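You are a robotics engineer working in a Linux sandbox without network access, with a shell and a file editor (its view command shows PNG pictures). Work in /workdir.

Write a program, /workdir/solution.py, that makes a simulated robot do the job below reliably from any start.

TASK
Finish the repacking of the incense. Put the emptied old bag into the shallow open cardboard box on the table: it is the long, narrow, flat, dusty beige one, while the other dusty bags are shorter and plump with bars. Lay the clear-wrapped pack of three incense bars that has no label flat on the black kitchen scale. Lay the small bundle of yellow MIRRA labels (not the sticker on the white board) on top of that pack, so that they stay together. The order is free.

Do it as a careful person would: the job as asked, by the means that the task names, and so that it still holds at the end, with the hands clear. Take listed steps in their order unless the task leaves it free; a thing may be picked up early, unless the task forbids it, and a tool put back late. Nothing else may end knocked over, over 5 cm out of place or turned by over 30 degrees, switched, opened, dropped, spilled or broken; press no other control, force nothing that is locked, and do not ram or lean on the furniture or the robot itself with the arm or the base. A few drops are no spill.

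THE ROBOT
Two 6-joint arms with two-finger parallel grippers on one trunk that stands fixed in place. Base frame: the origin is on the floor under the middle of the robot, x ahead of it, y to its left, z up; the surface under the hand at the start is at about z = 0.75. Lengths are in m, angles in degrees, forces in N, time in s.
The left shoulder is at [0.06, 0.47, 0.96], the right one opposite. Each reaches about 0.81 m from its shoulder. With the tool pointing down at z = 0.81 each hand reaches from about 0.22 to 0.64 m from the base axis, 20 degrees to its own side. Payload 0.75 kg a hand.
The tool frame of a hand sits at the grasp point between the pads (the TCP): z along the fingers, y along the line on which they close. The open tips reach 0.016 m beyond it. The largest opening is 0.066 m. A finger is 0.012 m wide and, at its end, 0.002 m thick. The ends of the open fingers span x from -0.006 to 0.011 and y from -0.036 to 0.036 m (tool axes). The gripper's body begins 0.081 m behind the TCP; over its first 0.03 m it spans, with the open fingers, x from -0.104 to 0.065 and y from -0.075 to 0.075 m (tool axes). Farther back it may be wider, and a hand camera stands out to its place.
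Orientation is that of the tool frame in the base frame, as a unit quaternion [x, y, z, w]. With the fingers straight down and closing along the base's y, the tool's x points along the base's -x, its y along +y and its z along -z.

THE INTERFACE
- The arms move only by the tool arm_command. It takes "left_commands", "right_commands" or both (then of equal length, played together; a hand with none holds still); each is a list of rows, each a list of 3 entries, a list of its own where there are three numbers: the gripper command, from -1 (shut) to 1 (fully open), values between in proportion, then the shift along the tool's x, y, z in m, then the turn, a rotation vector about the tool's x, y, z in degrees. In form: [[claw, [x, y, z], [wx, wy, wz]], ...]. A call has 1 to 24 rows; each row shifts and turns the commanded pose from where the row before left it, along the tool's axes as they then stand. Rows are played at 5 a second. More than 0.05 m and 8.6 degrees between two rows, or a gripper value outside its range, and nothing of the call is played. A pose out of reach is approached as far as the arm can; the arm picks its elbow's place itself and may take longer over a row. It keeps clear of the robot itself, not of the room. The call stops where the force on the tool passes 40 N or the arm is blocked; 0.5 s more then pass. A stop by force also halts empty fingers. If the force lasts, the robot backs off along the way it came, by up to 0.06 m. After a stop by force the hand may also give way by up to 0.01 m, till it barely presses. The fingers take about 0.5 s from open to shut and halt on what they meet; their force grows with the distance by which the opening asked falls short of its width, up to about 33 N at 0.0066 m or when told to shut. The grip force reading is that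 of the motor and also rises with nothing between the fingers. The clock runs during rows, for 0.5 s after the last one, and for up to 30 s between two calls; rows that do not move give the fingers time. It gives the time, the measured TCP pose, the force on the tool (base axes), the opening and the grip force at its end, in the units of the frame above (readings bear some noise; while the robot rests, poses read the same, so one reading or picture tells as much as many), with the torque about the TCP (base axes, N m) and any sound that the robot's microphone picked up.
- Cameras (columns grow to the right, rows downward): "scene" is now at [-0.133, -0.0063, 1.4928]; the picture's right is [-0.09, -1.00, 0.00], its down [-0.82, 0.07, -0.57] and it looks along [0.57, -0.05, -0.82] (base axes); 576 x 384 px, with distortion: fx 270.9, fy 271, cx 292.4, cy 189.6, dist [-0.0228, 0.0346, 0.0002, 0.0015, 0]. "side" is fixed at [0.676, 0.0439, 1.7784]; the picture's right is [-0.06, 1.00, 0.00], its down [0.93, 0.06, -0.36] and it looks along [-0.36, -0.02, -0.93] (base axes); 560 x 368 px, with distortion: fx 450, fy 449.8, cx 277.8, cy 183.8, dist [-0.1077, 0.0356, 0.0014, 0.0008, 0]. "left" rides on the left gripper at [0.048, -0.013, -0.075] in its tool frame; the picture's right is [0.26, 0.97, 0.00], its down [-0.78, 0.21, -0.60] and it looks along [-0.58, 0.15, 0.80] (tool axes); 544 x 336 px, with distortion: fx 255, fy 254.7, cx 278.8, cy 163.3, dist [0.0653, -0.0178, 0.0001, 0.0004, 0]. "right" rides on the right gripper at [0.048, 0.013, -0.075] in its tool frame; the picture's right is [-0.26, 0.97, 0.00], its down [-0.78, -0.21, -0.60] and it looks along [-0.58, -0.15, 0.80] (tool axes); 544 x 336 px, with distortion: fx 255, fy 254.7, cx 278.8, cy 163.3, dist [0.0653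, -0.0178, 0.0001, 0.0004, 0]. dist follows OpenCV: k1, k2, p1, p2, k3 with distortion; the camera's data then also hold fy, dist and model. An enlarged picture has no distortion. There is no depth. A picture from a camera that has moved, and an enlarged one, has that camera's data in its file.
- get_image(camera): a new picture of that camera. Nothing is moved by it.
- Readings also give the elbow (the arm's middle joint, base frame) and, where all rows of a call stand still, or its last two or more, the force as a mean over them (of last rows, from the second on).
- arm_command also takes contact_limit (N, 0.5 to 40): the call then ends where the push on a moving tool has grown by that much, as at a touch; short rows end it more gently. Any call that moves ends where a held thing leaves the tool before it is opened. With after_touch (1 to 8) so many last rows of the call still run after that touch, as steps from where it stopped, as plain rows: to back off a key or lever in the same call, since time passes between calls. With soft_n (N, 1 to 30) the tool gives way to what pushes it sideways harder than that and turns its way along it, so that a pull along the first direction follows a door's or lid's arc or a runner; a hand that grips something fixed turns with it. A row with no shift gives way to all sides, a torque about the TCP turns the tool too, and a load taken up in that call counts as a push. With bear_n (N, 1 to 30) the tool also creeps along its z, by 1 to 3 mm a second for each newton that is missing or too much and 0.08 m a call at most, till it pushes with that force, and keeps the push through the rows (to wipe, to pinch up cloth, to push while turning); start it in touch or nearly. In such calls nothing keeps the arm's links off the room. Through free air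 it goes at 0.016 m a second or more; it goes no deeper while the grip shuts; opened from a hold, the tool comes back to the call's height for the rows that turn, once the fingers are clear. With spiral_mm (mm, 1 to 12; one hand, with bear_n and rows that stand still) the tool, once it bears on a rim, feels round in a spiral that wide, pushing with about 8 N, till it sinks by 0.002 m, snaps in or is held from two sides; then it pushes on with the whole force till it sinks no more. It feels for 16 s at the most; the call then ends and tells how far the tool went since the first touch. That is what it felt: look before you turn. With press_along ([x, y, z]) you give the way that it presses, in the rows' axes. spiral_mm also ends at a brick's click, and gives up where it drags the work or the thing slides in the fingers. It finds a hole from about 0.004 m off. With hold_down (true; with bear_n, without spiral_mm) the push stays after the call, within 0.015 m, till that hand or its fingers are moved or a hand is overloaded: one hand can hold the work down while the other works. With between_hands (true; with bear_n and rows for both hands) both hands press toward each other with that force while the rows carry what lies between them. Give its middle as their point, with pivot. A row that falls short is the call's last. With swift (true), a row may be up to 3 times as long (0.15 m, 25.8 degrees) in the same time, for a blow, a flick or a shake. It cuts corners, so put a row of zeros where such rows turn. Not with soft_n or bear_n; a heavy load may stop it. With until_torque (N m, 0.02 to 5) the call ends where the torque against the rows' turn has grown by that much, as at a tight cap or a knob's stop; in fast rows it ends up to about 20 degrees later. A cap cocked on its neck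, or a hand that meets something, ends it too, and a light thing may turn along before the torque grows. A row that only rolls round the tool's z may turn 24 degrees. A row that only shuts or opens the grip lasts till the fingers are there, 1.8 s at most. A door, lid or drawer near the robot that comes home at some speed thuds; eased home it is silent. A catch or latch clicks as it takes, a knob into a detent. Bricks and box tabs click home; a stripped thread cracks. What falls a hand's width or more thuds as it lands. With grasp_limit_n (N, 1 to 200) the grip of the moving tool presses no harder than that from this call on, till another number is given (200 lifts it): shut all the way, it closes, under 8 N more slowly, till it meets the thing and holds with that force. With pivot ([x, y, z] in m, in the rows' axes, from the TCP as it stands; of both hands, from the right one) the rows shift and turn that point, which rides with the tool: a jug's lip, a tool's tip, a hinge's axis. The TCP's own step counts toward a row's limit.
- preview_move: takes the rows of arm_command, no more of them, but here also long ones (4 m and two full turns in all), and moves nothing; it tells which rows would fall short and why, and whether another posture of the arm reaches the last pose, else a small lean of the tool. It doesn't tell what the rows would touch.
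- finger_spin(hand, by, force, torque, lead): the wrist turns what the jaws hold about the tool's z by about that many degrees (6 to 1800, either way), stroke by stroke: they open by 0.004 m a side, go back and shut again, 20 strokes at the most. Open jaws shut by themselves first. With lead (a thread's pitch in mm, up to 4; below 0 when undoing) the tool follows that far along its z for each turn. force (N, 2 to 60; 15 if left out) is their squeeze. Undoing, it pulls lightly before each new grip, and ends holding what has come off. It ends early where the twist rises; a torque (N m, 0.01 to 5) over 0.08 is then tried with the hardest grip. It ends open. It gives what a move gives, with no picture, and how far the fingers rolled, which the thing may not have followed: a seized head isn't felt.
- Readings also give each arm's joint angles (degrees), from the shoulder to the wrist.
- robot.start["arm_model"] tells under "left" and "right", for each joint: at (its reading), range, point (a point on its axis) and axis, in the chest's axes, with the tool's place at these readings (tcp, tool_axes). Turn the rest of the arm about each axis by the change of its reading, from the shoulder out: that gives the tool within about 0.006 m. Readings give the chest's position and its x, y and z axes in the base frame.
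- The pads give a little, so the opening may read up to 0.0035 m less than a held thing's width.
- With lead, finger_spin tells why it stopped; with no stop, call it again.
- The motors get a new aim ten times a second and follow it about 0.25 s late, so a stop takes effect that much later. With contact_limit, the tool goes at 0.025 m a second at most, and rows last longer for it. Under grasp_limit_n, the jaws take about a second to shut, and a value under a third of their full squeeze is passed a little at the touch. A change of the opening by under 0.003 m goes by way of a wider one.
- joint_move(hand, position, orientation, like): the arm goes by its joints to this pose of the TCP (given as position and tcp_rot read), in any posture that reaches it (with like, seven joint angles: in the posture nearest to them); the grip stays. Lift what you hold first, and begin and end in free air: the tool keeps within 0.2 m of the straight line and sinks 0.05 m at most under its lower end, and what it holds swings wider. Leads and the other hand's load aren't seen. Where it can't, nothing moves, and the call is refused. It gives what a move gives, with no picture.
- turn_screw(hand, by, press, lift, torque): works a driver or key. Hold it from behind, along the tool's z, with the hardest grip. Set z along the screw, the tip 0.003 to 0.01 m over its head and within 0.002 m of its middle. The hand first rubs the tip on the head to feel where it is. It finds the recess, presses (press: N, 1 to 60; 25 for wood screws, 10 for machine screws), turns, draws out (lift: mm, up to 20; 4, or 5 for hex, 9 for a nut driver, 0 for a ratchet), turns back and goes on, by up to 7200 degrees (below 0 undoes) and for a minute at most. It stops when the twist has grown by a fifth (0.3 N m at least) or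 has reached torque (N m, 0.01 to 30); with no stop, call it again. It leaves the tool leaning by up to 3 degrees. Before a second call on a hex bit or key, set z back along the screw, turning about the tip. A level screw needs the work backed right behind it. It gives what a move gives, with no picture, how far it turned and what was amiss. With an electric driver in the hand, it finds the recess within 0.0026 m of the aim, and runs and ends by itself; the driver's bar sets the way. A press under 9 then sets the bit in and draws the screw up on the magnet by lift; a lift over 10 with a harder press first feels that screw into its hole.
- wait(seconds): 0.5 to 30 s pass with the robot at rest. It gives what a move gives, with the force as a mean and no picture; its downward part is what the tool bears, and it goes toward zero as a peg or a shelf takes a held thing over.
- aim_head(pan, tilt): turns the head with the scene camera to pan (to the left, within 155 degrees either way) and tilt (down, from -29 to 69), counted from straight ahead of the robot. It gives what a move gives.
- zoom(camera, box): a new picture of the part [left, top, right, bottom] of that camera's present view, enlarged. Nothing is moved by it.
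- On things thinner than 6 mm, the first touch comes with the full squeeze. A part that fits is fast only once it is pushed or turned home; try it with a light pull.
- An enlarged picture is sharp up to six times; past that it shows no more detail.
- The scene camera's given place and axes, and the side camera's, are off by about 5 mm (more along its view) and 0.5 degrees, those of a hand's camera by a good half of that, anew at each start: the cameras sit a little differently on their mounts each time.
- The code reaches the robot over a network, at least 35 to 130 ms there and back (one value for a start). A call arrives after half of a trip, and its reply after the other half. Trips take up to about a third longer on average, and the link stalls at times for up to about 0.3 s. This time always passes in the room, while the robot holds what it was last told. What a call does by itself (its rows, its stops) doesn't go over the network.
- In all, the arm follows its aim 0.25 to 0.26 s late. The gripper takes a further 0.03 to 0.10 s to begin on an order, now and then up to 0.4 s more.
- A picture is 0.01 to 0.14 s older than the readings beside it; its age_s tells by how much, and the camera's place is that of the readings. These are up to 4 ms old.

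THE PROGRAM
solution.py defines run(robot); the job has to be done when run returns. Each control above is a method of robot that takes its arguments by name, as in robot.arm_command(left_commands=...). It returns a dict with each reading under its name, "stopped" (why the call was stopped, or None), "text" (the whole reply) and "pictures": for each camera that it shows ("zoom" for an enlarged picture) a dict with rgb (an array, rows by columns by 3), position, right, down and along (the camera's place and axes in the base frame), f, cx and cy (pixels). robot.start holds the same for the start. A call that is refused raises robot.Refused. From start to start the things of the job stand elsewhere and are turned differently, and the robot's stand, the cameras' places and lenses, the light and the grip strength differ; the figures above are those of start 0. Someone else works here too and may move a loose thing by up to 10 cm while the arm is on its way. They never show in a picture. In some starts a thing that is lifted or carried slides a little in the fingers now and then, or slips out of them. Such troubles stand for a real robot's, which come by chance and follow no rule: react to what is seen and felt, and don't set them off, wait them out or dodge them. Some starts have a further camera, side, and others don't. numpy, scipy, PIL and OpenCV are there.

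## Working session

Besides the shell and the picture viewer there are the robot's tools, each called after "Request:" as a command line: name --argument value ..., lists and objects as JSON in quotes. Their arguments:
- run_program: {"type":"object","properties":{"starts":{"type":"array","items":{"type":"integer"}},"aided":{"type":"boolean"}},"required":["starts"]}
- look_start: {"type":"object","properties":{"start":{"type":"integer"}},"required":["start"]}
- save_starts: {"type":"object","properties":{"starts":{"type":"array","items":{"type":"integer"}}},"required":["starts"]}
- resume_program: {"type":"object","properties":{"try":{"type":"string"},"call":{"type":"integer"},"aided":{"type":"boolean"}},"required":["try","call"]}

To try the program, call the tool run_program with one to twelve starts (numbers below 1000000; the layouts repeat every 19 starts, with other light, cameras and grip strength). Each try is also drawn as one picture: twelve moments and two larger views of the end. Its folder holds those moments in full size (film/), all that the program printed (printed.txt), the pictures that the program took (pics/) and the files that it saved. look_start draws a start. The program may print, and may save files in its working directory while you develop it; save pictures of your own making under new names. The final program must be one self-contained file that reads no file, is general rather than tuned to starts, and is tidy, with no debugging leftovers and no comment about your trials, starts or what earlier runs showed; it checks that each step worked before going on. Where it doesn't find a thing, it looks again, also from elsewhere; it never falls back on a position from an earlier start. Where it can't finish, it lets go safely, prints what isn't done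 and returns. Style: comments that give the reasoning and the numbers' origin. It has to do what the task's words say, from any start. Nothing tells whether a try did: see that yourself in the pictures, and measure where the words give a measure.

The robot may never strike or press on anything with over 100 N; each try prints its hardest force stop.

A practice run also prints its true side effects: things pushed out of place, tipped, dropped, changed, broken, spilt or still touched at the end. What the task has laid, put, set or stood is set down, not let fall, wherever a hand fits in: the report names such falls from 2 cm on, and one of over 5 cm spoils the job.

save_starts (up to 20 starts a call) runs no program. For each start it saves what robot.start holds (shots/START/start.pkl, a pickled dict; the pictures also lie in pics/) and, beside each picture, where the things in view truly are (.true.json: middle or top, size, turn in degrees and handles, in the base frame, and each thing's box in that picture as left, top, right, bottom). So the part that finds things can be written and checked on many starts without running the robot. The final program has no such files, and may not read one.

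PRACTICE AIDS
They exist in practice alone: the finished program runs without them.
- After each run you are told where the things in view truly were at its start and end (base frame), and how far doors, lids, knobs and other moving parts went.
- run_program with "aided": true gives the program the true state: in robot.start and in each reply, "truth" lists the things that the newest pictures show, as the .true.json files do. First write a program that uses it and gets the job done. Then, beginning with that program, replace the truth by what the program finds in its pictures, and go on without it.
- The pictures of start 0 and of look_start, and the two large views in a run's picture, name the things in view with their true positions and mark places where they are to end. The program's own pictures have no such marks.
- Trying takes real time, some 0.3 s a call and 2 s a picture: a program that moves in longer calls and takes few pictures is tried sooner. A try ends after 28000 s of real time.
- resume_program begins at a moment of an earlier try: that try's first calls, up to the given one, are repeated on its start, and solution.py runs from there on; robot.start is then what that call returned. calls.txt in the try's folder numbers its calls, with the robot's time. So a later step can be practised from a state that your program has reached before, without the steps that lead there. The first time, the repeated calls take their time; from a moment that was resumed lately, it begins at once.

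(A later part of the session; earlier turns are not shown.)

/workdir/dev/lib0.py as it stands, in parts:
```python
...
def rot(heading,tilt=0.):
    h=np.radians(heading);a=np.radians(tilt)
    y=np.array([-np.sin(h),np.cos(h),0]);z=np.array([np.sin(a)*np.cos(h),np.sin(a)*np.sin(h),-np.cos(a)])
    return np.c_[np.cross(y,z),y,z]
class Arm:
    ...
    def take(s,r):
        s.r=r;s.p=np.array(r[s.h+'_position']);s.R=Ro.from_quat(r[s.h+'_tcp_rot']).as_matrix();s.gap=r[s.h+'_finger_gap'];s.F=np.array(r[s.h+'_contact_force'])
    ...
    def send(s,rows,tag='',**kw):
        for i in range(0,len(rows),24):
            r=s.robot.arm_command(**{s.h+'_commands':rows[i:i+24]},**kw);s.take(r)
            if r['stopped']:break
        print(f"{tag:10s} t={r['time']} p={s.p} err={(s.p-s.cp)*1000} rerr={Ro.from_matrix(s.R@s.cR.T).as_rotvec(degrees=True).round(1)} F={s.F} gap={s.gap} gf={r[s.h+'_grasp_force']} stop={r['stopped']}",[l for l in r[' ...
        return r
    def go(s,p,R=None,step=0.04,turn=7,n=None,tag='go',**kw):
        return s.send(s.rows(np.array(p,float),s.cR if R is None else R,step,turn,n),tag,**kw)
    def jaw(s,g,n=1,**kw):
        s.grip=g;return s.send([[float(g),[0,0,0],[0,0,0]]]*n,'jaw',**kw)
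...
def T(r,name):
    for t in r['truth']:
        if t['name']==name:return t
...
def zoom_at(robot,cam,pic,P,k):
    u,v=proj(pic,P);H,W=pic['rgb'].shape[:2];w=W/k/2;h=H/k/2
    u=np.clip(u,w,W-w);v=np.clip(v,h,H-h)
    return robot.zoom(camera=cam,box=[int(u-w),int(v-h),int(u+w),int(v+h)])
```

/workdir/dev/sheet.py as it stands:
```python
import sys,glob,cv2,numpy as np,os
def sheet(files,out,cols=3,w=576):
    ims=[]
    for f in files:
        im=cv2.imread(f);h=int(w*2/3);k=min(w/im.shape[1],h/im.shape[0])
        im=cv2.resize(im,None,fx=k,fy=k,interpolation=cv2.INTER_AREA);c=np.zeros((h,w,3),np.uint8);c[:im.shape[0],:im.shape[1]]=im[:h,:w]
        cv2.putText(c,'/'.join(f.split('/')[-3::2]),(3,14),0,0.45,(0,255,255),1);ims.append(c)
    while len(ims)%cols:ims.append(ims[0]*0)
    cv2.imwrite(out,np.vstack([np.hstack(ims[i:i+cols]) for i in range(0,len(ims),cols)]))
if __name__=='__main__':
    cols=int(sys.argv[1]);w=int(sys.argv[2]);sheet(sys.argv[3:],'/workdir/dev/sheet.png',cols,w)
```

View /workdir/dev/sheet.png

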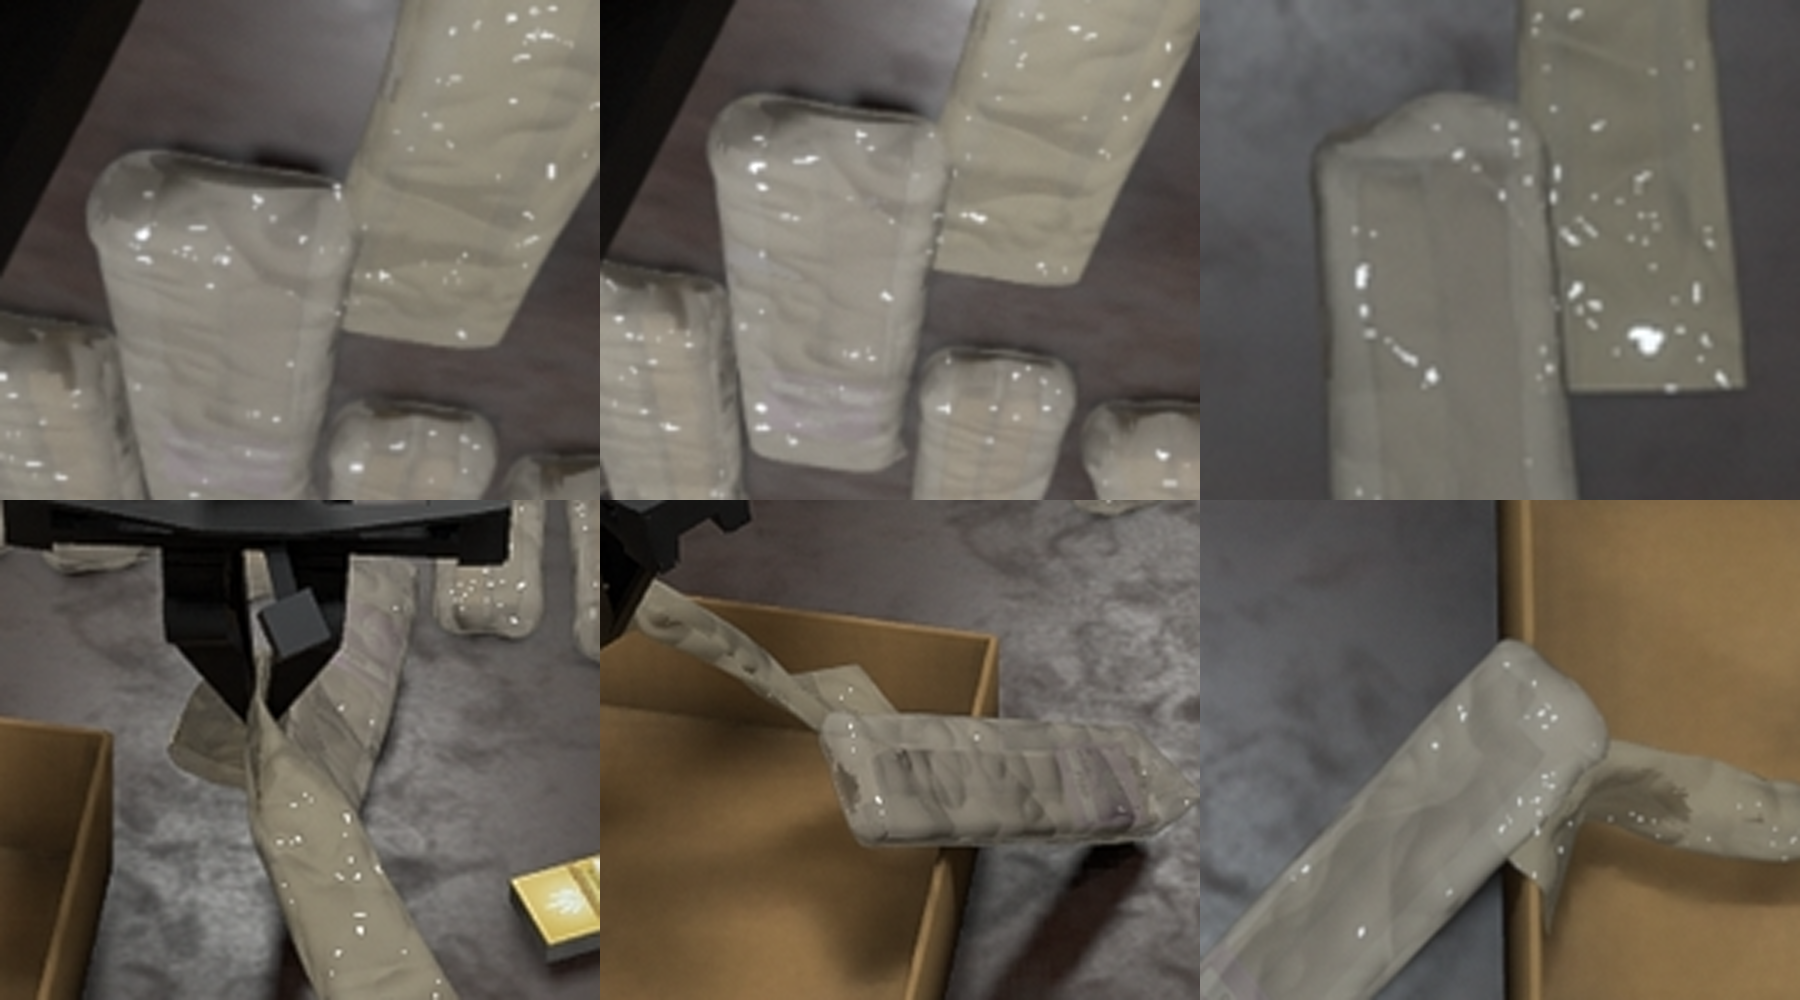

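```bash
cd /workdir; cat >> dev/lib0.py <<'E'
def rep(r,names=('empty dusty bag','label slip','dusty pino bag','open order box')):
    for n in names:
        t=T(r,n)
        if t:print('    ',n,t['centre'],t.get('corners','') if 'bag' in n else t.get('lies_open',t.get('yaw')),t.get('top_z'))
def touch(A,z=0.74,lim=4):
    r=A.go([A.cp[0],A.cp[1],z],step=0.004,contact_limit=lim,tag='touch')
    if r['stopped']:A.cp[2]=A.p[2]
    return r
E
sed -i 's/stop={r\[.stopped.\]}",\[l for.*$/stop={(r["stopped"] or "")[:60]}")/' dev/lib0.py
cat > dev/e2.py <<'E'
def run(robot):
    L=Arm(robot,'left');Rr=Arm(robot,'right')
    Rr.go([0.28,-0.4,1.1],rot(0))
    robot.aim_head(pan=10,tilt=50)
    sc=robot.get_image(camera='scene')['pictures']['scene'];sd=robot.start['pictures']['side']
    b=T(robot.start,'empty dusty bag');c=np.array(b['centre']);box=np.array(T(robot.start,'order box')['top'])
    g=c+[-0.10,-0.008,0]
    hd=4
    L.grip=0.75
    L.go([g[0],g[1],0.88],rot(hd,0))
    L.go([g[0],g[1],0.785],step=0.02)
    touch(L)
    robot.get_image(camera='left')
    L.jaw(-1,3)
    r=zoom_at(robot,'scene',sc,c+[0.05,0,0],3.5);rep(r)
    L.go(L.cp+[0,0,0.022])
    for i in range(4):
        L.go(L.cp+[-0.025,0.0,0.0],step=0.008)
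        r=zoom_at(robot,'side',sd,c+[0.05,0,0],2.5);rep(r)
        r=zoom_at(robot,'scene',sc,c+[0.15,0,0],6);rep(r,['dusty pino bag'])
    for i in range(3):
        L.go(L.cp+[0,0,0.05],step=0.015)
        r=zoom_at(robot,'scene',sc,c+[0,0,0.08],3);rep(r)
E
cat dev/lib0.py dev/e2.py > solution.py; cat > dev/last.sh <<'E'
cd /workdir; d=$(ls -d runs/* | tail -1); cat $d/printed.txt | cut -c1-220; python3 dev/sheet.py ${1:-4} ${2:-420} $(ls $d/pics/*.png | grep -v '/000_\|_scene' | head -${3:-16}); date
E
```

```text
(no output)
```

Request:
run_program --starts '[0]' --aided true

```text
start 0: the program ran to its end; ended at 23 s after 28 calls; force stops 0; side effects: old bag is still touched; picture: runs/005_start0/film.png
truly, at the start (base frame, m): empty dusty bag middle [0.504, 0.117, 0.756]; order box top [0.418, 0.276, 0.756], turned -89.0 degrees; unlabelled incense pack middle [0.353, -0.04, 0.756], turned 58.0 degrees; kitchen scale pan top [0.468, -0.25, 0.768], turned -90.0 degrees; bundle of mirra labels middle [0.555, -0.006, 0.755], turned 30.0 degrees; open order box middle [0.418, 0.276, 0.787], turned -89.0 degrees; label slip middle [0.479, 0.115, 0.751], its own corners [[0.455, 0.124, 0.751], [0.456, 0.103, 0.751], [0.504, 0.107, 0.751], [0.502, 0.128, 0.751]], 100% lying open; kitchen scale tare button middle [0.364, -0.305, 0.769], slid to -0.0 (shut 0.0, open 0.002); kitchen scale middle [0.45, -0.25, 0.759], turned -90.0 degrees; packing tape roll middle [0.387, -0.421, 0.774], turned -90.0 degrees
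truly, at the end (base frame, m): empty dusty bag middle [0.353, 0.114, 0.849]; order box top [0.418, 0.276, 0.756], turned -89.0 degrees; unlabelled incense pack middle [0.353, -0.04, 0.756], turned 58.0 degrees; kitchen scale pan top [0.468, -0.25, 0.768], turned -90.0 degrees; bundle of mirra labels middle [0.555, -0.006, 0.755], turned 30.0 degrees; label slip middle [0.383, 0.12, 0.786], its own corners [[0.375, 0.132, 0.808], [0.37, 0.112, 0.808], [0.391, 0.107, 0.764], [0.396, 0.128, 0.765]], 55% lying open; pino incense bar middle [0.483, 0.105, 0.758], turned -84.0 degrees; pino incense bar middle [0.487, 0.09, 0.756], turned -84.0 degrees; dusty pino bag middle [0.495, 0.097, 0.758]; open order box middle [0.418, 0.276, 0.787], turned -89.0 degrees; pino label slip middle [0.55, 0.099, 0.763], its own corners [[0.525, 0.114, 0.764], [0.528, 0.08, 0.762], [0.576, 0.084, 0.762], [0.573, 0.118, 0.763]], 100% lying open; packing tape roll middle [0.387, -0.421, 0.774], turned -90.0 degrees; kitchen scale tare button middle [0.364, -0.305, 0.769], slid to -0.0 (shut 0.0, open 0.002); kitchen scale middle [0.45, -0.25, 0.759], turned -90.0 degrees; sealed bundle of cellophane bags middle [0.404, 0.471, 0.752], its own corners [[0.294, 0.568, 0.753], [0.261, 0.506, 0.753], [0.514, 0.375, 0.752], [0.547, 0.437, 0.753]], 100% lying open; new cellophane bag middle [0.399, 0.477, 0.755]
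truly, parts that move: kitchen scale tare button slides from 0 (shut) to 2 (open) mm: -0 at the start, -0 to -0 on the way, -0 at the end
69
     dusty pino bag [0.63, 0.092, 0.757] [[0.735, 0.077, 0.751], [0.728, 0.133, 0.752], [0.522, 0.099, 0.756], [0.53, 0.061, 0.755]] 0.768
     open order box [0.418, 0.276, 0.787] -89.0 None
     dusty pino bag [0.63, 0.092, 0.757] [[0.735, 0.077, 0.751], [0.728, 0.133, 0.752], [0.522, 0.099, 0.756], [0.53, 0.061, 0.755]] 0.768
go         t=18.5 p=[0.3048 0.1123 0.7856] err=[ 0.8  3.3 -4. ] rerr=[1.  0.6 0. ] F=[  9.9 -12.7  -5.1] gap=0.0017 gf=18.3 stop=
     empty dusty bag [0.403, 0.112, 0.767] [[0.551, 0.1, 0.752], [0.548, 0.146, 0.753], [0.254, 0.11, 0.773], [0.273, 0.076, 0.77]] 0.797
     label slip [0.397, 0.111, 0.764] 1.0 0.77
     dusty pino bag [0.604, 0.092, 0.757] [[0.71, 0.077, 0.751], [0.702, 0.133, 0.751], [0.497, 0.097, 0.756], [0.505, 0.059, 0.755]] 0.767
     open order box [0.418, 0.276, 0.787] -89.0 None
     dusty pino bag [0.604, 0.092, 0.757] [[0.71, 0.077, 0.751], [0.702, 0.133, 0.751], [0.497, 0.097, 0.756], [0.505, 0.059, 0.755]] 0.767
go         t=20.2 p=[0.3018 0.1134 0.8322] err=[-2.2  4.4 -7.4] rerr=[1.3 0.8 0. ] F=[-1.5  2.1 -9. ] gap=0.0017 gf=18.0 stop=
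     empty dusty bag [0.395, 0.112, 0.794] [[0.534, 0.101, 0.752], [0.532, 0.146, 0.754], [0.252, 0.112, 0.821], [0.27, 0.078, 0.817]] 0.843
     label slip [0.401, 0.11, 0.789] 1.0 0.799
     dusty pino bag [0.587, 0.092, 0.757] [[0.693, 0.078, 0.751], [0.685, 0.134, 0.752], [0.48, 0.098, 0.757], [0.488, 0.06, 0.755]] 0.768
     open order box [0.418, 0.276, 0.787] -89.0 None
go         t=21.7 p=[0.3025 0.1114 0.8824] err=[-1.5  2.4 -7.2] rerr=[1.3 0.8 0. ] F=[-0.9  1.4 -8.2] gap=0.0017 gf=18.4 stop=
     empty dusty bag [0.381, 0.112, 0.822] [[0.502, 0.103, 0.752], [0.5, 0.148, 0.755], [0.253, 0.11, 0.871], [0.272, 0.076, 0.868]] 0.893
     label slip [0.409, 0.11, 0.795] 0.84 0.812
     dusty pino bag [0.555, 0.094, 0.757] [[0.66, 0.079, 0.75], [0.654, 0.134, 0.753], [0.449, 0.1, 0.759], [0.455, 0.063, 0.756]] 0.77
     open order box [0.418, 0.276, 0.787] -89.0 None
go         t=23.2 p=[0.3022 0.1111 0.9316] err=[-1.8  2.1 -8. ] rerr=[1.3 0.8 0. ] F=[-0.2  0.8 -7.9] gap=0.0017 gf=18.4 stop=
     empty dusty bag [0.353, 0.114, 0.849] [[0.442, 0.109, 0.752], [0.44, 0.152, 0.755], [0.253, 0.111, 0.921], [0.271, 0.077, 0.917]] 0.942
     label slip [0.383, 0.119, 0.786] 0.55 0.808
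     dusty pino bag [0.495, 0.097, 0.758] [[0.599, 0.081, 0.75], [0.594, 0.135, 0.757], [0.391, 0.104, 0.765], [0.4, 0.064, 0.756]] 0.774
     open order box [0.418, 0.276, 0.787] -89.0 None
```

```bash
bash /workdir/dev/last.sh
```

```text
go         t=2.2 p=[ 0.2816 -0.3985  1.0963] err=[ 1.6  1.5 -3.7] rerr=[0.5 0.2 0.1] F=[11.5  4.6  4.5] gap=0.0659 gf=0.0 stop=
go         t=5.2 p=[0.4012 0.1102 0.8834] err=[-2.8  1.2  3.4] rerr=[ 0.1  0.2 -0.3] F=[-13.3  13.6  -1.3] gap=0.058 gf=0.1 stop=
go         t=6.9 p=[0.4063 0.1061 0.7923] err=[ 2.3 -2.9  7.3] rerr=[-0.2 -0.4  0. ] F=[ 4.1 -3.4  3.7] gap=0.058 gf=0.0 stop=
touch      t=9.1 p=[0.4046 0.1082 0.7676] err=[ 0.6 -0.8 27.6] rerr=[0.1 0.1 0. ] F=[ 1.1 -1.9 -1.8] gap=0.058 gf=0.1 stop=stopped in row 8 (left hand): the force on the tool changed 
jaw        t=11.2 p=[0.4036 0.1088 0.7674] err=[-0.4 -0.2 -0.2] rerr=[0.2 0.5 0.1] F=[10.1 -9.9  0.3] gap=0.0017 gf=18.6 stop=
     empty dusty bag [0.503, 0.113, 0.757] [[0.651, 0.107, 0.752], [0.646, 0.154, 0.753], [0.354, 0.106, 0.754], [0.373, 0.073, 0.751]] 0.779
     label slip [0.477, 0.112, 0.751] 1.0 0.752
     dusty pino bag [0.703, 0.099, 0.757] [[0.809, 0.086, 0.751], [0.801, 0.142, 0.752], [0.596, 0.103, 0.755], [0.604, 0.065, 0.756]] 0.767
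     open order box [0.418, 0.276, 0.787] -89.0 None
go         t=12.2 p=[0.4019 0.1105 0.7799] err=[-2.1  1.5 -9.7] rerr=[0.8 0.7 0. ] F=[ 11.  -11.6  -6.5] gap=0.0017 gf=18.5 stop=
go         t=13.6 p=[0.3782 0.1121 0.7823] err=[-0.8  3.1 -7.3] rerr=[1.  0.8 0. ] F=[ 14.2 -13.8  -6. ] gap=0.0017 gf=18.3 stop=
     empty dusty bag [0.477, 0.114, 0.765] [[0.626, 0.106, 0.753], [0.621, 0.152, 0.752], [0.328, 0.11, 0.77], [0.343, 0.08, 0.77]] 0.794
     label slip [0.453, 0.114, 0.764] 1.0 0.77
     dusty pino bag [0.679, 0.098, 0.757] [[0.784, 0.086, 0.751], [0.776, 0.142, 0.752], [0.571, 0.102, 0.756], [0.58, 0.064, 0.756]] 0.768
     open order box [0.418, 0.276, 0.787] -89.0 None
     dusty pino bag [0.679, 0.098, 0.757] [[0.784, 0.086, 0.751], [0.776, 0.142, 0.752], [0.571, 0.102, 0.756], [0.58, 0.064, 0.756]] 0.768
go         t=15.2 p=[0.3537 0.1116 0.7837] err=[-0.3  2.6 -5.9] rerr=[1.  0.7 0. ] F=[ 12.7 -13.6  -6.8] gap=0.0017 gf=18.8 stop=
     empty dusty bag [0.453, 0.113, 0.766] [[0.601, 0.103, 0.752], [0.597, 0.15, 0.752], [0.304, 0.109, 0.771], [0.322, 0.076, 0.768]] 0.795
     label slip [0.438, 0.111, 0.764] 1.0 0.769
     dusty pino bag [0.654, 0.095, 0.757] [[0.759, 0.082, 0.751], [0.752, 0.138, 0.752], [0.547, 0.1, 0.756], [0.555, 0.062, 0.756]] 0.768
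     open order box [0.418, 0.276, 0.787] -89.0 None
     dusty pino bag [0.654, 0.095, 0.757] [[0.759, 0.082, 0.751], [0.752, 0.138, 0.752], [0.547, 0.1, 0.756], [0.555, 0.062, 0.756]] 0.768
go         t=16.9 p=[0.3295 0.1125 0.7847] err=[ 0.5  3.5 -4.9] rerr=[1.  0.7 0. ] F=[ 11.9 -12.9  -5.3] gap=0.0017 gf=18.3 stop=
     empty dusty bag [0.429, 0.113, 0.767] [[0.577, 0.101, 0.752], [0.573, 0.148, 0.753], [0.279, 0.11, 0.772], [0.298, 0.077, 0.769]] 0.796
     label slip [0.422, 0.113, 0.763] 1.0 0.769
     dusty pino bag [0.63, 0.092, 0.757] [[0.735, 0.077, 0.751], [0.728, 0.133, 0.752], [0.522, 0.099, 0.756], [0.53, 0.061, 0.755]] 0.768
     open order box [0.418, 0.276, 0.787] -89.0 None
     dusty pino bag [0.63, 0.092, 0.757] [[0.735, 0.077, 0.751], [0.728, 0.133, 0.752], [0.522, 0.099, 0.756], [0.53, 0.061, 0.755]] 0.768
go         t=18.5 p=[0.3048 0.1123 0.7856] err=[ 0.8  3.3 -4. ] rerr=[1.  0.6 0. ] F=[  9.9 -12.7  -5.1] gap=0.0017 gf=18.3 stop=
     empty dusty bag [0.403, 0.112, 0.767] [[0.551, 0.1, 0.752], [0.548, 0.146, 0.753], [0.254, 0.11, 0.773], [0.273, 0.076, 0.77]] 0.797
     label slip [0.397, 0.111, 0.764] 1.0 0.77
     dusty pino bag [0.604, 0.092, 0.757] [[0.71, 0.077, 0.751], [0.702, 0.133, 0.751], [0.497, 0.097, 0.756], [0.505, 0.059, 0.755]] 0.767
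     open order box [0.418, 0.276, 0.787] -89.0 None
     dusty pino bag [0.604, 0.092, 0.757] [[0.71, 0.077, 0.751], [0.702, 0.133, 0.751], [0.497, 0.097, 0.756], [0.505, 0.059, 0.755]] 0.767
go         t=20.2 p=[0.3018 0.1134 0.8322] err=[-2.2  4.4 -7.4] rerr=[1.3 0.8 0. ] F=[-1.5  2.1 -9. ] gap=0.0017 gf=18.0 stop=
     empty dusty bag [0.395, 0.112, 0.794] [[0.534, 0.101, 0.752], [0.532, 0.146, 0.754], [0.252, 0.112, 0.821], [0.27, 0.078, 0.817]] 0.843
     label slip [0.401, 0.11, 0.789] 1.0 0.799
     dusty pino bag [0.587, 0.092, 0.757] [[0.693, 0.078, 0.751], [0.685, 0.134, 0.752], [0.48, 0.098, 0.757], [0.488, 0.06, 0.755]] 0.768
     open order box [0.418, 0.276, 0.787] -89.0 None
go         t=21.7 p=[0.3025 0.1114 0.8824] err=[-1.5  2.4 -7.2] rerr=[1.3 0.8 0. ] F=[-0.9  1.4 -8.2] gap=0.0017 gf=18.4 stop=
     empty dusty bag [0.381, 0.112, 0.822] [[0.502, 0.103, 0.752], [0.5, 0.148, 0.755], [0.253, 0.11, 0.871], [0.272, 0.076, 0.868]] 0.893
     label slip [0.409, 0.11, 0.795] 0.84 0.812
     dusty pino bag [0.555, 0.094, 0.757] [[0.66, 0.079, 0.75], [0.654, 0.134, 0.753], [0.449, 0.1, 0.759], [0.455, 0.063, 0.756]] 0.77
     open order box [0.418, 0.276, 0.787] -89.0 None
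go         t=23.2 p=[0.3022 0.1111 0.9316] err=[-1.8  2.1 -8. ] rerr=[1.3 0.8 0. ] F=[-0.2  0.8 -7.9] gap=0.0017 gf=18.4 stop=
     empty dusty bag [0.353, 0.114, 0.849] [[0.442, 0.109, 0.752], [0.44, 0.152, 0.755], [0.253, 0.111, 0.921], [0.271, 0.077, 0.917]] 0.942
     label slip [0.383, 0.119, 0.786] 0.55 0.808
     dusty pino bag [0.495, 0.097, 0.758] [[0.599, 0.081, 0.75], [0.594, 0.135, 0.757], [0.391, 0.104, 0.765], [0.4, 0.064, 0.756]] 0.774
     open order box [0.418, 0.276, 0.787] -89.0 None
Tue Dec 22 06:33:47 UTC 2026
```

View /workdir/dev/sheet.png

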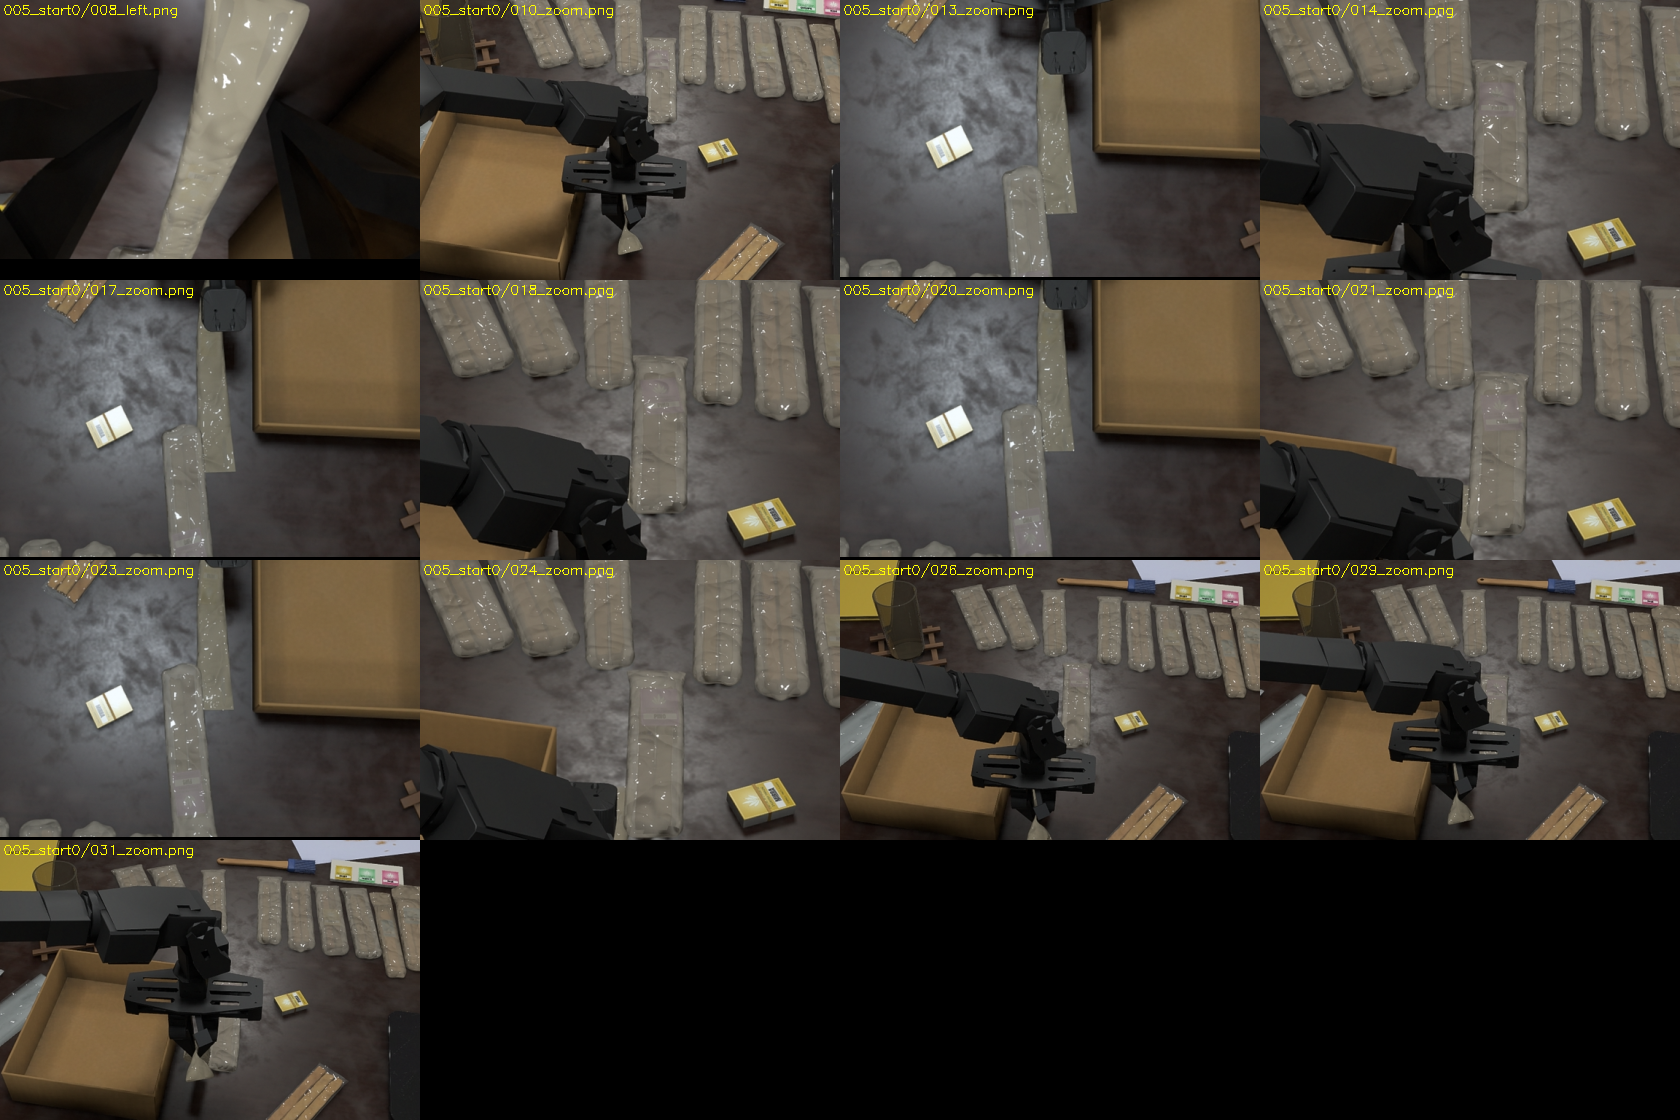

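```bash
cd /workdir; ls -ld --time-style=full-iso runs/* shots dev/*.py dev/*.png; ls -l --time-style=full-iso runs/005_start0 runs/005_start0/pics | head -30; ls -lt --time-style=full-iso /tmp/bash_jobs.*/ | head -20; cat runs/005_start0/calls.txt | tr '\n' ';'
```

```text
-rw-r--r--  1 agent agent    1742 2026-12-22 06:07:26.396215888 +0000 dev/e1.py
-rw-r--r--  1 agent agent     937 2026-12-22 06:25:18.763165654 +0000 dev/e2.py
-rw-r--r--  1 agent agent    2763 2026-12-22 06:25:18.760691703 +0000 dev/lib0.py
-rw-r--r--  1 agent agent     765 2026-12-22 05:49:42.288948270 +0000 dev/list.py
-rw-r--r--  1 agent agent 2684520 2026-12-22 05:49:42.609001168 +0000 dev/m0.png
-rw-r--r--  1 agent agent  298582 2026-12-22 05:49:42.714048764 +0000 dev/m18.png
-rw-r--r--  1 agent agent 2638800 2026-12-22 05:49:42.685001171 +0000 dev/m9.png
-rw-r--r--  1 agent agent 1993418 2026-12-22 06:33:47.521112726 +0000 dev/sheet.png
-rw-r--r--  1 agent agent     665 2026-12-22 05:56:10.972462658 +0000 dev/sheet.py
drwxr-xr-x  4 agent agent    4096 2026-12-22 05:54:03.037012153 +0000 runs/002_start0
drwxr-xr-x  4 agent agent    4096 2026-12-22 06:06:53.345044643 +0000 runs/003_start0
drwxr-xr-x  4 agent agent    4096 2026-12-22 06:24:17.837088698 +0000 runs/004_start0
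drwxr-xr-x  4 agent agent    4096 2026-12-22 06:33:44.693112607 +0000 runs/005_start0
drwxr-xr-x 21 agent agent    4096 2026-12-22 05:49:22.845000335 +0000 shots
runs/005_start0:
total 1048
-rw-r--r-- 1 agent agent     509 1970-01-01 00:00:00.000000000 +0000 calls.txt
drwxr-xr-x 2 agent agent    4096 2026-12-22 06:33:44.685112607 +0000 film
-rw-r--r-- 1 agent agent 1047503 1970-01-01 00:00:00.000000000 +0000 film.png
drwxr-xr-x 2 agent agent    4096 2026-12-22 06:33:28.644041844 +0000 pics
-rw-r--r-- 1 agent agent    5324 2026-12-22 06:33:28.657111930 +0000 printed.txt
-rw-r--r-- 1 agent agent    3700 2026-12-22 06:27:44.548679668 +0000 solution.py

runs/005_start0/pics:
total 4672
-rw-r--r-- 1 agent agent    274 1970-01-01 00:00:00.000000000 +0000 000_left.json
-rw-r--r-- 1 agent agent 232529 1970-01-01 00:00:00.000000000 +0000 000_left.png
-rw-r--r-- 1 agent agent    276 1970-01-01 00:00:00.000000000 +0000 000_right.json
-rw-r--r-- 1 agent agent 230712 1970-01-01 00:00:00.000000000 +0000 000_right.png
-rw-r--r-- 1 agent agent    278 1970-01-01 00:00:00.000000000 +0000 000_scene.json
-rw-r--r-- 1 agent agent 277797 1970-01-01 00:00:00.000000000 +0000 000_scene.png
-rw-r--r-- 1 agent agent    271 1970-01-01 00:00:00.000000000 +0000 000_side.json
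-rw-r--r-- 1 agent agent 256671 1970-01-01 00:00:00.000000000 +0000 000_side.png
-rw-r--r-- 1 agent agent    277 1970-01-01 00:00:00.000000000 +0000 003_scene.json
-rw-r--r-- 1 agent agent 284729 1970-01-01 00:00:00.000000000 +0000 003_scene.png
-rw-r--r-- 1 agent agent    274 1970-01-01 00:00:00.000000000 +0000 008_left.json
-rw-r--r-- 1 agent agent 199942 1970-01-01 00:00:00.000000000 +0000 008_left.png
-rw-r--r-- 1 agent agent    197 1970-01-01 00:00:00.000000000 +0000 010_zoom.json
-rw-r--r-- 1 agent agent 290703 1970-01-01 00:00:00.000000000 +0000 010_zoom.png
-rw-r--r-- 1 agent agent    194 1970-01-01 00:00:00.000000000 +0000 013_zoom.json
-rw-r--r-- 1 agent agent 238732 1970-01-01 00:00:00.000000000 +0000 013_zoom.png
-rw-r--r-- 1 agent agent    199 1970-01-01 00:00:00.000000000 +0000 014_zoom.json
-rw-r--r-- 1 agent agent 273451 1970-01-01 00:00:00.000000000 +0000 014_zoom.png
-rw-r--r-- 1 agent agent    194 1970-01-01 00:00:00.000000000 +0000 017_zoom.json
total 4
drwx------ 2 agent agent 4096 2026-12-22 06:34:07.154000729 +0000 02f6e514bb29
1 2.2 s arm_command;2 3.5 s aim_head;3 3.6 s get_image;4 5.2 s arm_command;5 6.9 s arm_command;6 9.1 s arm_command;7 9.2 s get_image;8 11.2 s arm_command;9 11.3 s zoom;10 12.2 s arm_command;11 13.6 s arm_command;12 13.7 s zoom;13 13.8 s zoom;14 15.2 s arm_command;15 15.3 s zoom;16 15.4 s zoom;17 16.9 s arm_command;18 17.0 s zoom;19 17.1 s zoom;20 18.5 s arm_command;21 18.6 s zoom;22 18.7 s zoom;23 20.2 s arm_command;24 20.3 s zoom;25 21.7 s arm_command;26 21.8 s zoom;27 23.2 s arm_command;28 23.3 s zoom;
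```

```bash
cd /workdir; cat >> dev/lib0.py <<'E'
SH={'left':np.array([0.06,0.47,0.96]),'right':np.array([0.06,-0.47,0.96])}
def need_tilt(h,tip,heading,reach=0.585):
    for a in range(0,60):
        R=rot(heading,a)
        if np.linalg.norm(np.array(tip)-0.216*R[:,2]-SH[h])<reach:return a
    return 60
def both(robot,L,Rr,pl,Rl,pr,RR,n):
    r=robot.arm_command(left_commands=L.rows(np.array(pl),Rl,n=n),right_commands=Rr.rows(np.array(pr),RR,n=n));L.take(r);Rr.take(r)
def survey(robot):
    robot.aim_head(pan=0,tilt=50)
    sc=robot.get_image(camera='scene')['pictures']['scene'];f=sc['f']
    rs=[zoom_at(robot,'scene',sc,[0.47,0.03,0.75],480/f)]
    for x in (0.37,0.62):
        for y in (0.3,0.0,-0.3):
            rs.append(zoom_at(robot,'scene',sc,[x,y,0.75],1250/f))
    tr={}
    for r in rs:
        for t in r['truth']:tr.setdefault(t['name'],t)
    json.dump(tr,open('truth.json','w'))
    return sc,{'truth':list(tr.values())}
E
cat > dev/e3.py <<'E'
def run(robot):
    L=Arm(robot,'left');Rr=Arm(robot,'right')
    both(robot,L,Rr,[0.30,0.45,1.08],rot(0),[0.30,-0.45,1.08],rot(0),9)
    sc,tr=survey(robot);sd=robot.start['pictures']['side']
    lab=T(tr,'bundle of mirra labels')['centre']
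    V={0.474:1,0.502:2,0.52:3,0.513:4}[lab[0]]
    c=np.array(T(tr,'empty dusty bag')['centre']);c[2]=0.75
    hook=c+[0.116,0.009,0]
    def look(tag):
        print(tag)
        r=zoom_at(robot,'scene',sc,hook,5);rep(r,['empty dusty bag','dusty pino bag'])
        r=zoom_at(robot,'side',sd,hook,3.5);robot.get_image(camera='left')
    if V in(1,3):
        g=c+([0.065,0.003,0] if V==1 else [0.125,0.022,0]);hd=-10 if V==1 else -20
        a=need_tilt('left',g,hd);R=rot(hd,a);print(V,a)
        L.grip=0.7 if V==1 else 0.3
        tcp=g-0.016*R[:,2]
        L.go(tcp+[0,0,0.12],R,step=0.05,turn=8)
        L.go(tcp+[0,0,0.02],step=0.03);look('hover')
        touch(L,tcp[2]-0.03)
        L.jaw(-1,2);look('shut')
        L.go(L.cp+[0,0,0.025],n=1)
        L.go(L.cp+[0,0.035,0.0],n=3);look('side')
        L.go(L.cp+[0,0.02,0.04],n=3);look('up')
    else:
        g=hook;hd=-25 if V==2 else -10
        a=need_tilt('left',g+[0,-0.03,0],hd);R=rot(hd,a);print(V,a)
        hv=np.array([np.cos(np.radians(hd)),np.sin(np.radians(hd)),0])
        R=Ro.from_rotvec(-hv*(6 if V==2 else 3),degrees=True).as_matrix()@R
        print('y axis',R[:,1])
        L.grip=-1
        tcp=g-0.016*R[:,2]
        L.go(tcp+[0,0,0.12],R,step=0.05,turn=8)
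        L.go(tcp+[0,0,0.02],step=0.03);look('hover')
        touch(L,tcp[2]-0.03)
        L.go(L.cp-[0,0,0.010],n=1);look('pin')
        for k in range(2):
            rows=[]
            for i in range(3):
                L.grip+=0.3;rows+=L.rows(L.cp-R[:,1]*0.3*0.033/2,R,n=1)
            L.send(rows,'spread');look('spread')
        L.go(L.cp+[0,0,0.09],n=3)
        L.go([0.35,0.40,1.0],rot(-10,10),step=0.05);look('end')
E
cat dev/lib0.py dev/e3.py > solution.py; python3 -c "
exec(open('dev/lib0.py').read())
R=rot(-25,33);hd=-25
hv=np.array([np.cos(np.radians(hd)),np.sin(np.radians(hd)),0])
print((Ro.from_rotvec(-hv*6,degrees=True).as_matrix()@R)[:,1], need_tilt('left',[0.62,0.045,0.75],-10),need_tilt('left',[0.62,0.045,0.75],-25))"
```

```text
[ 0.4203  0.9013 -0.1045] 40 35
```

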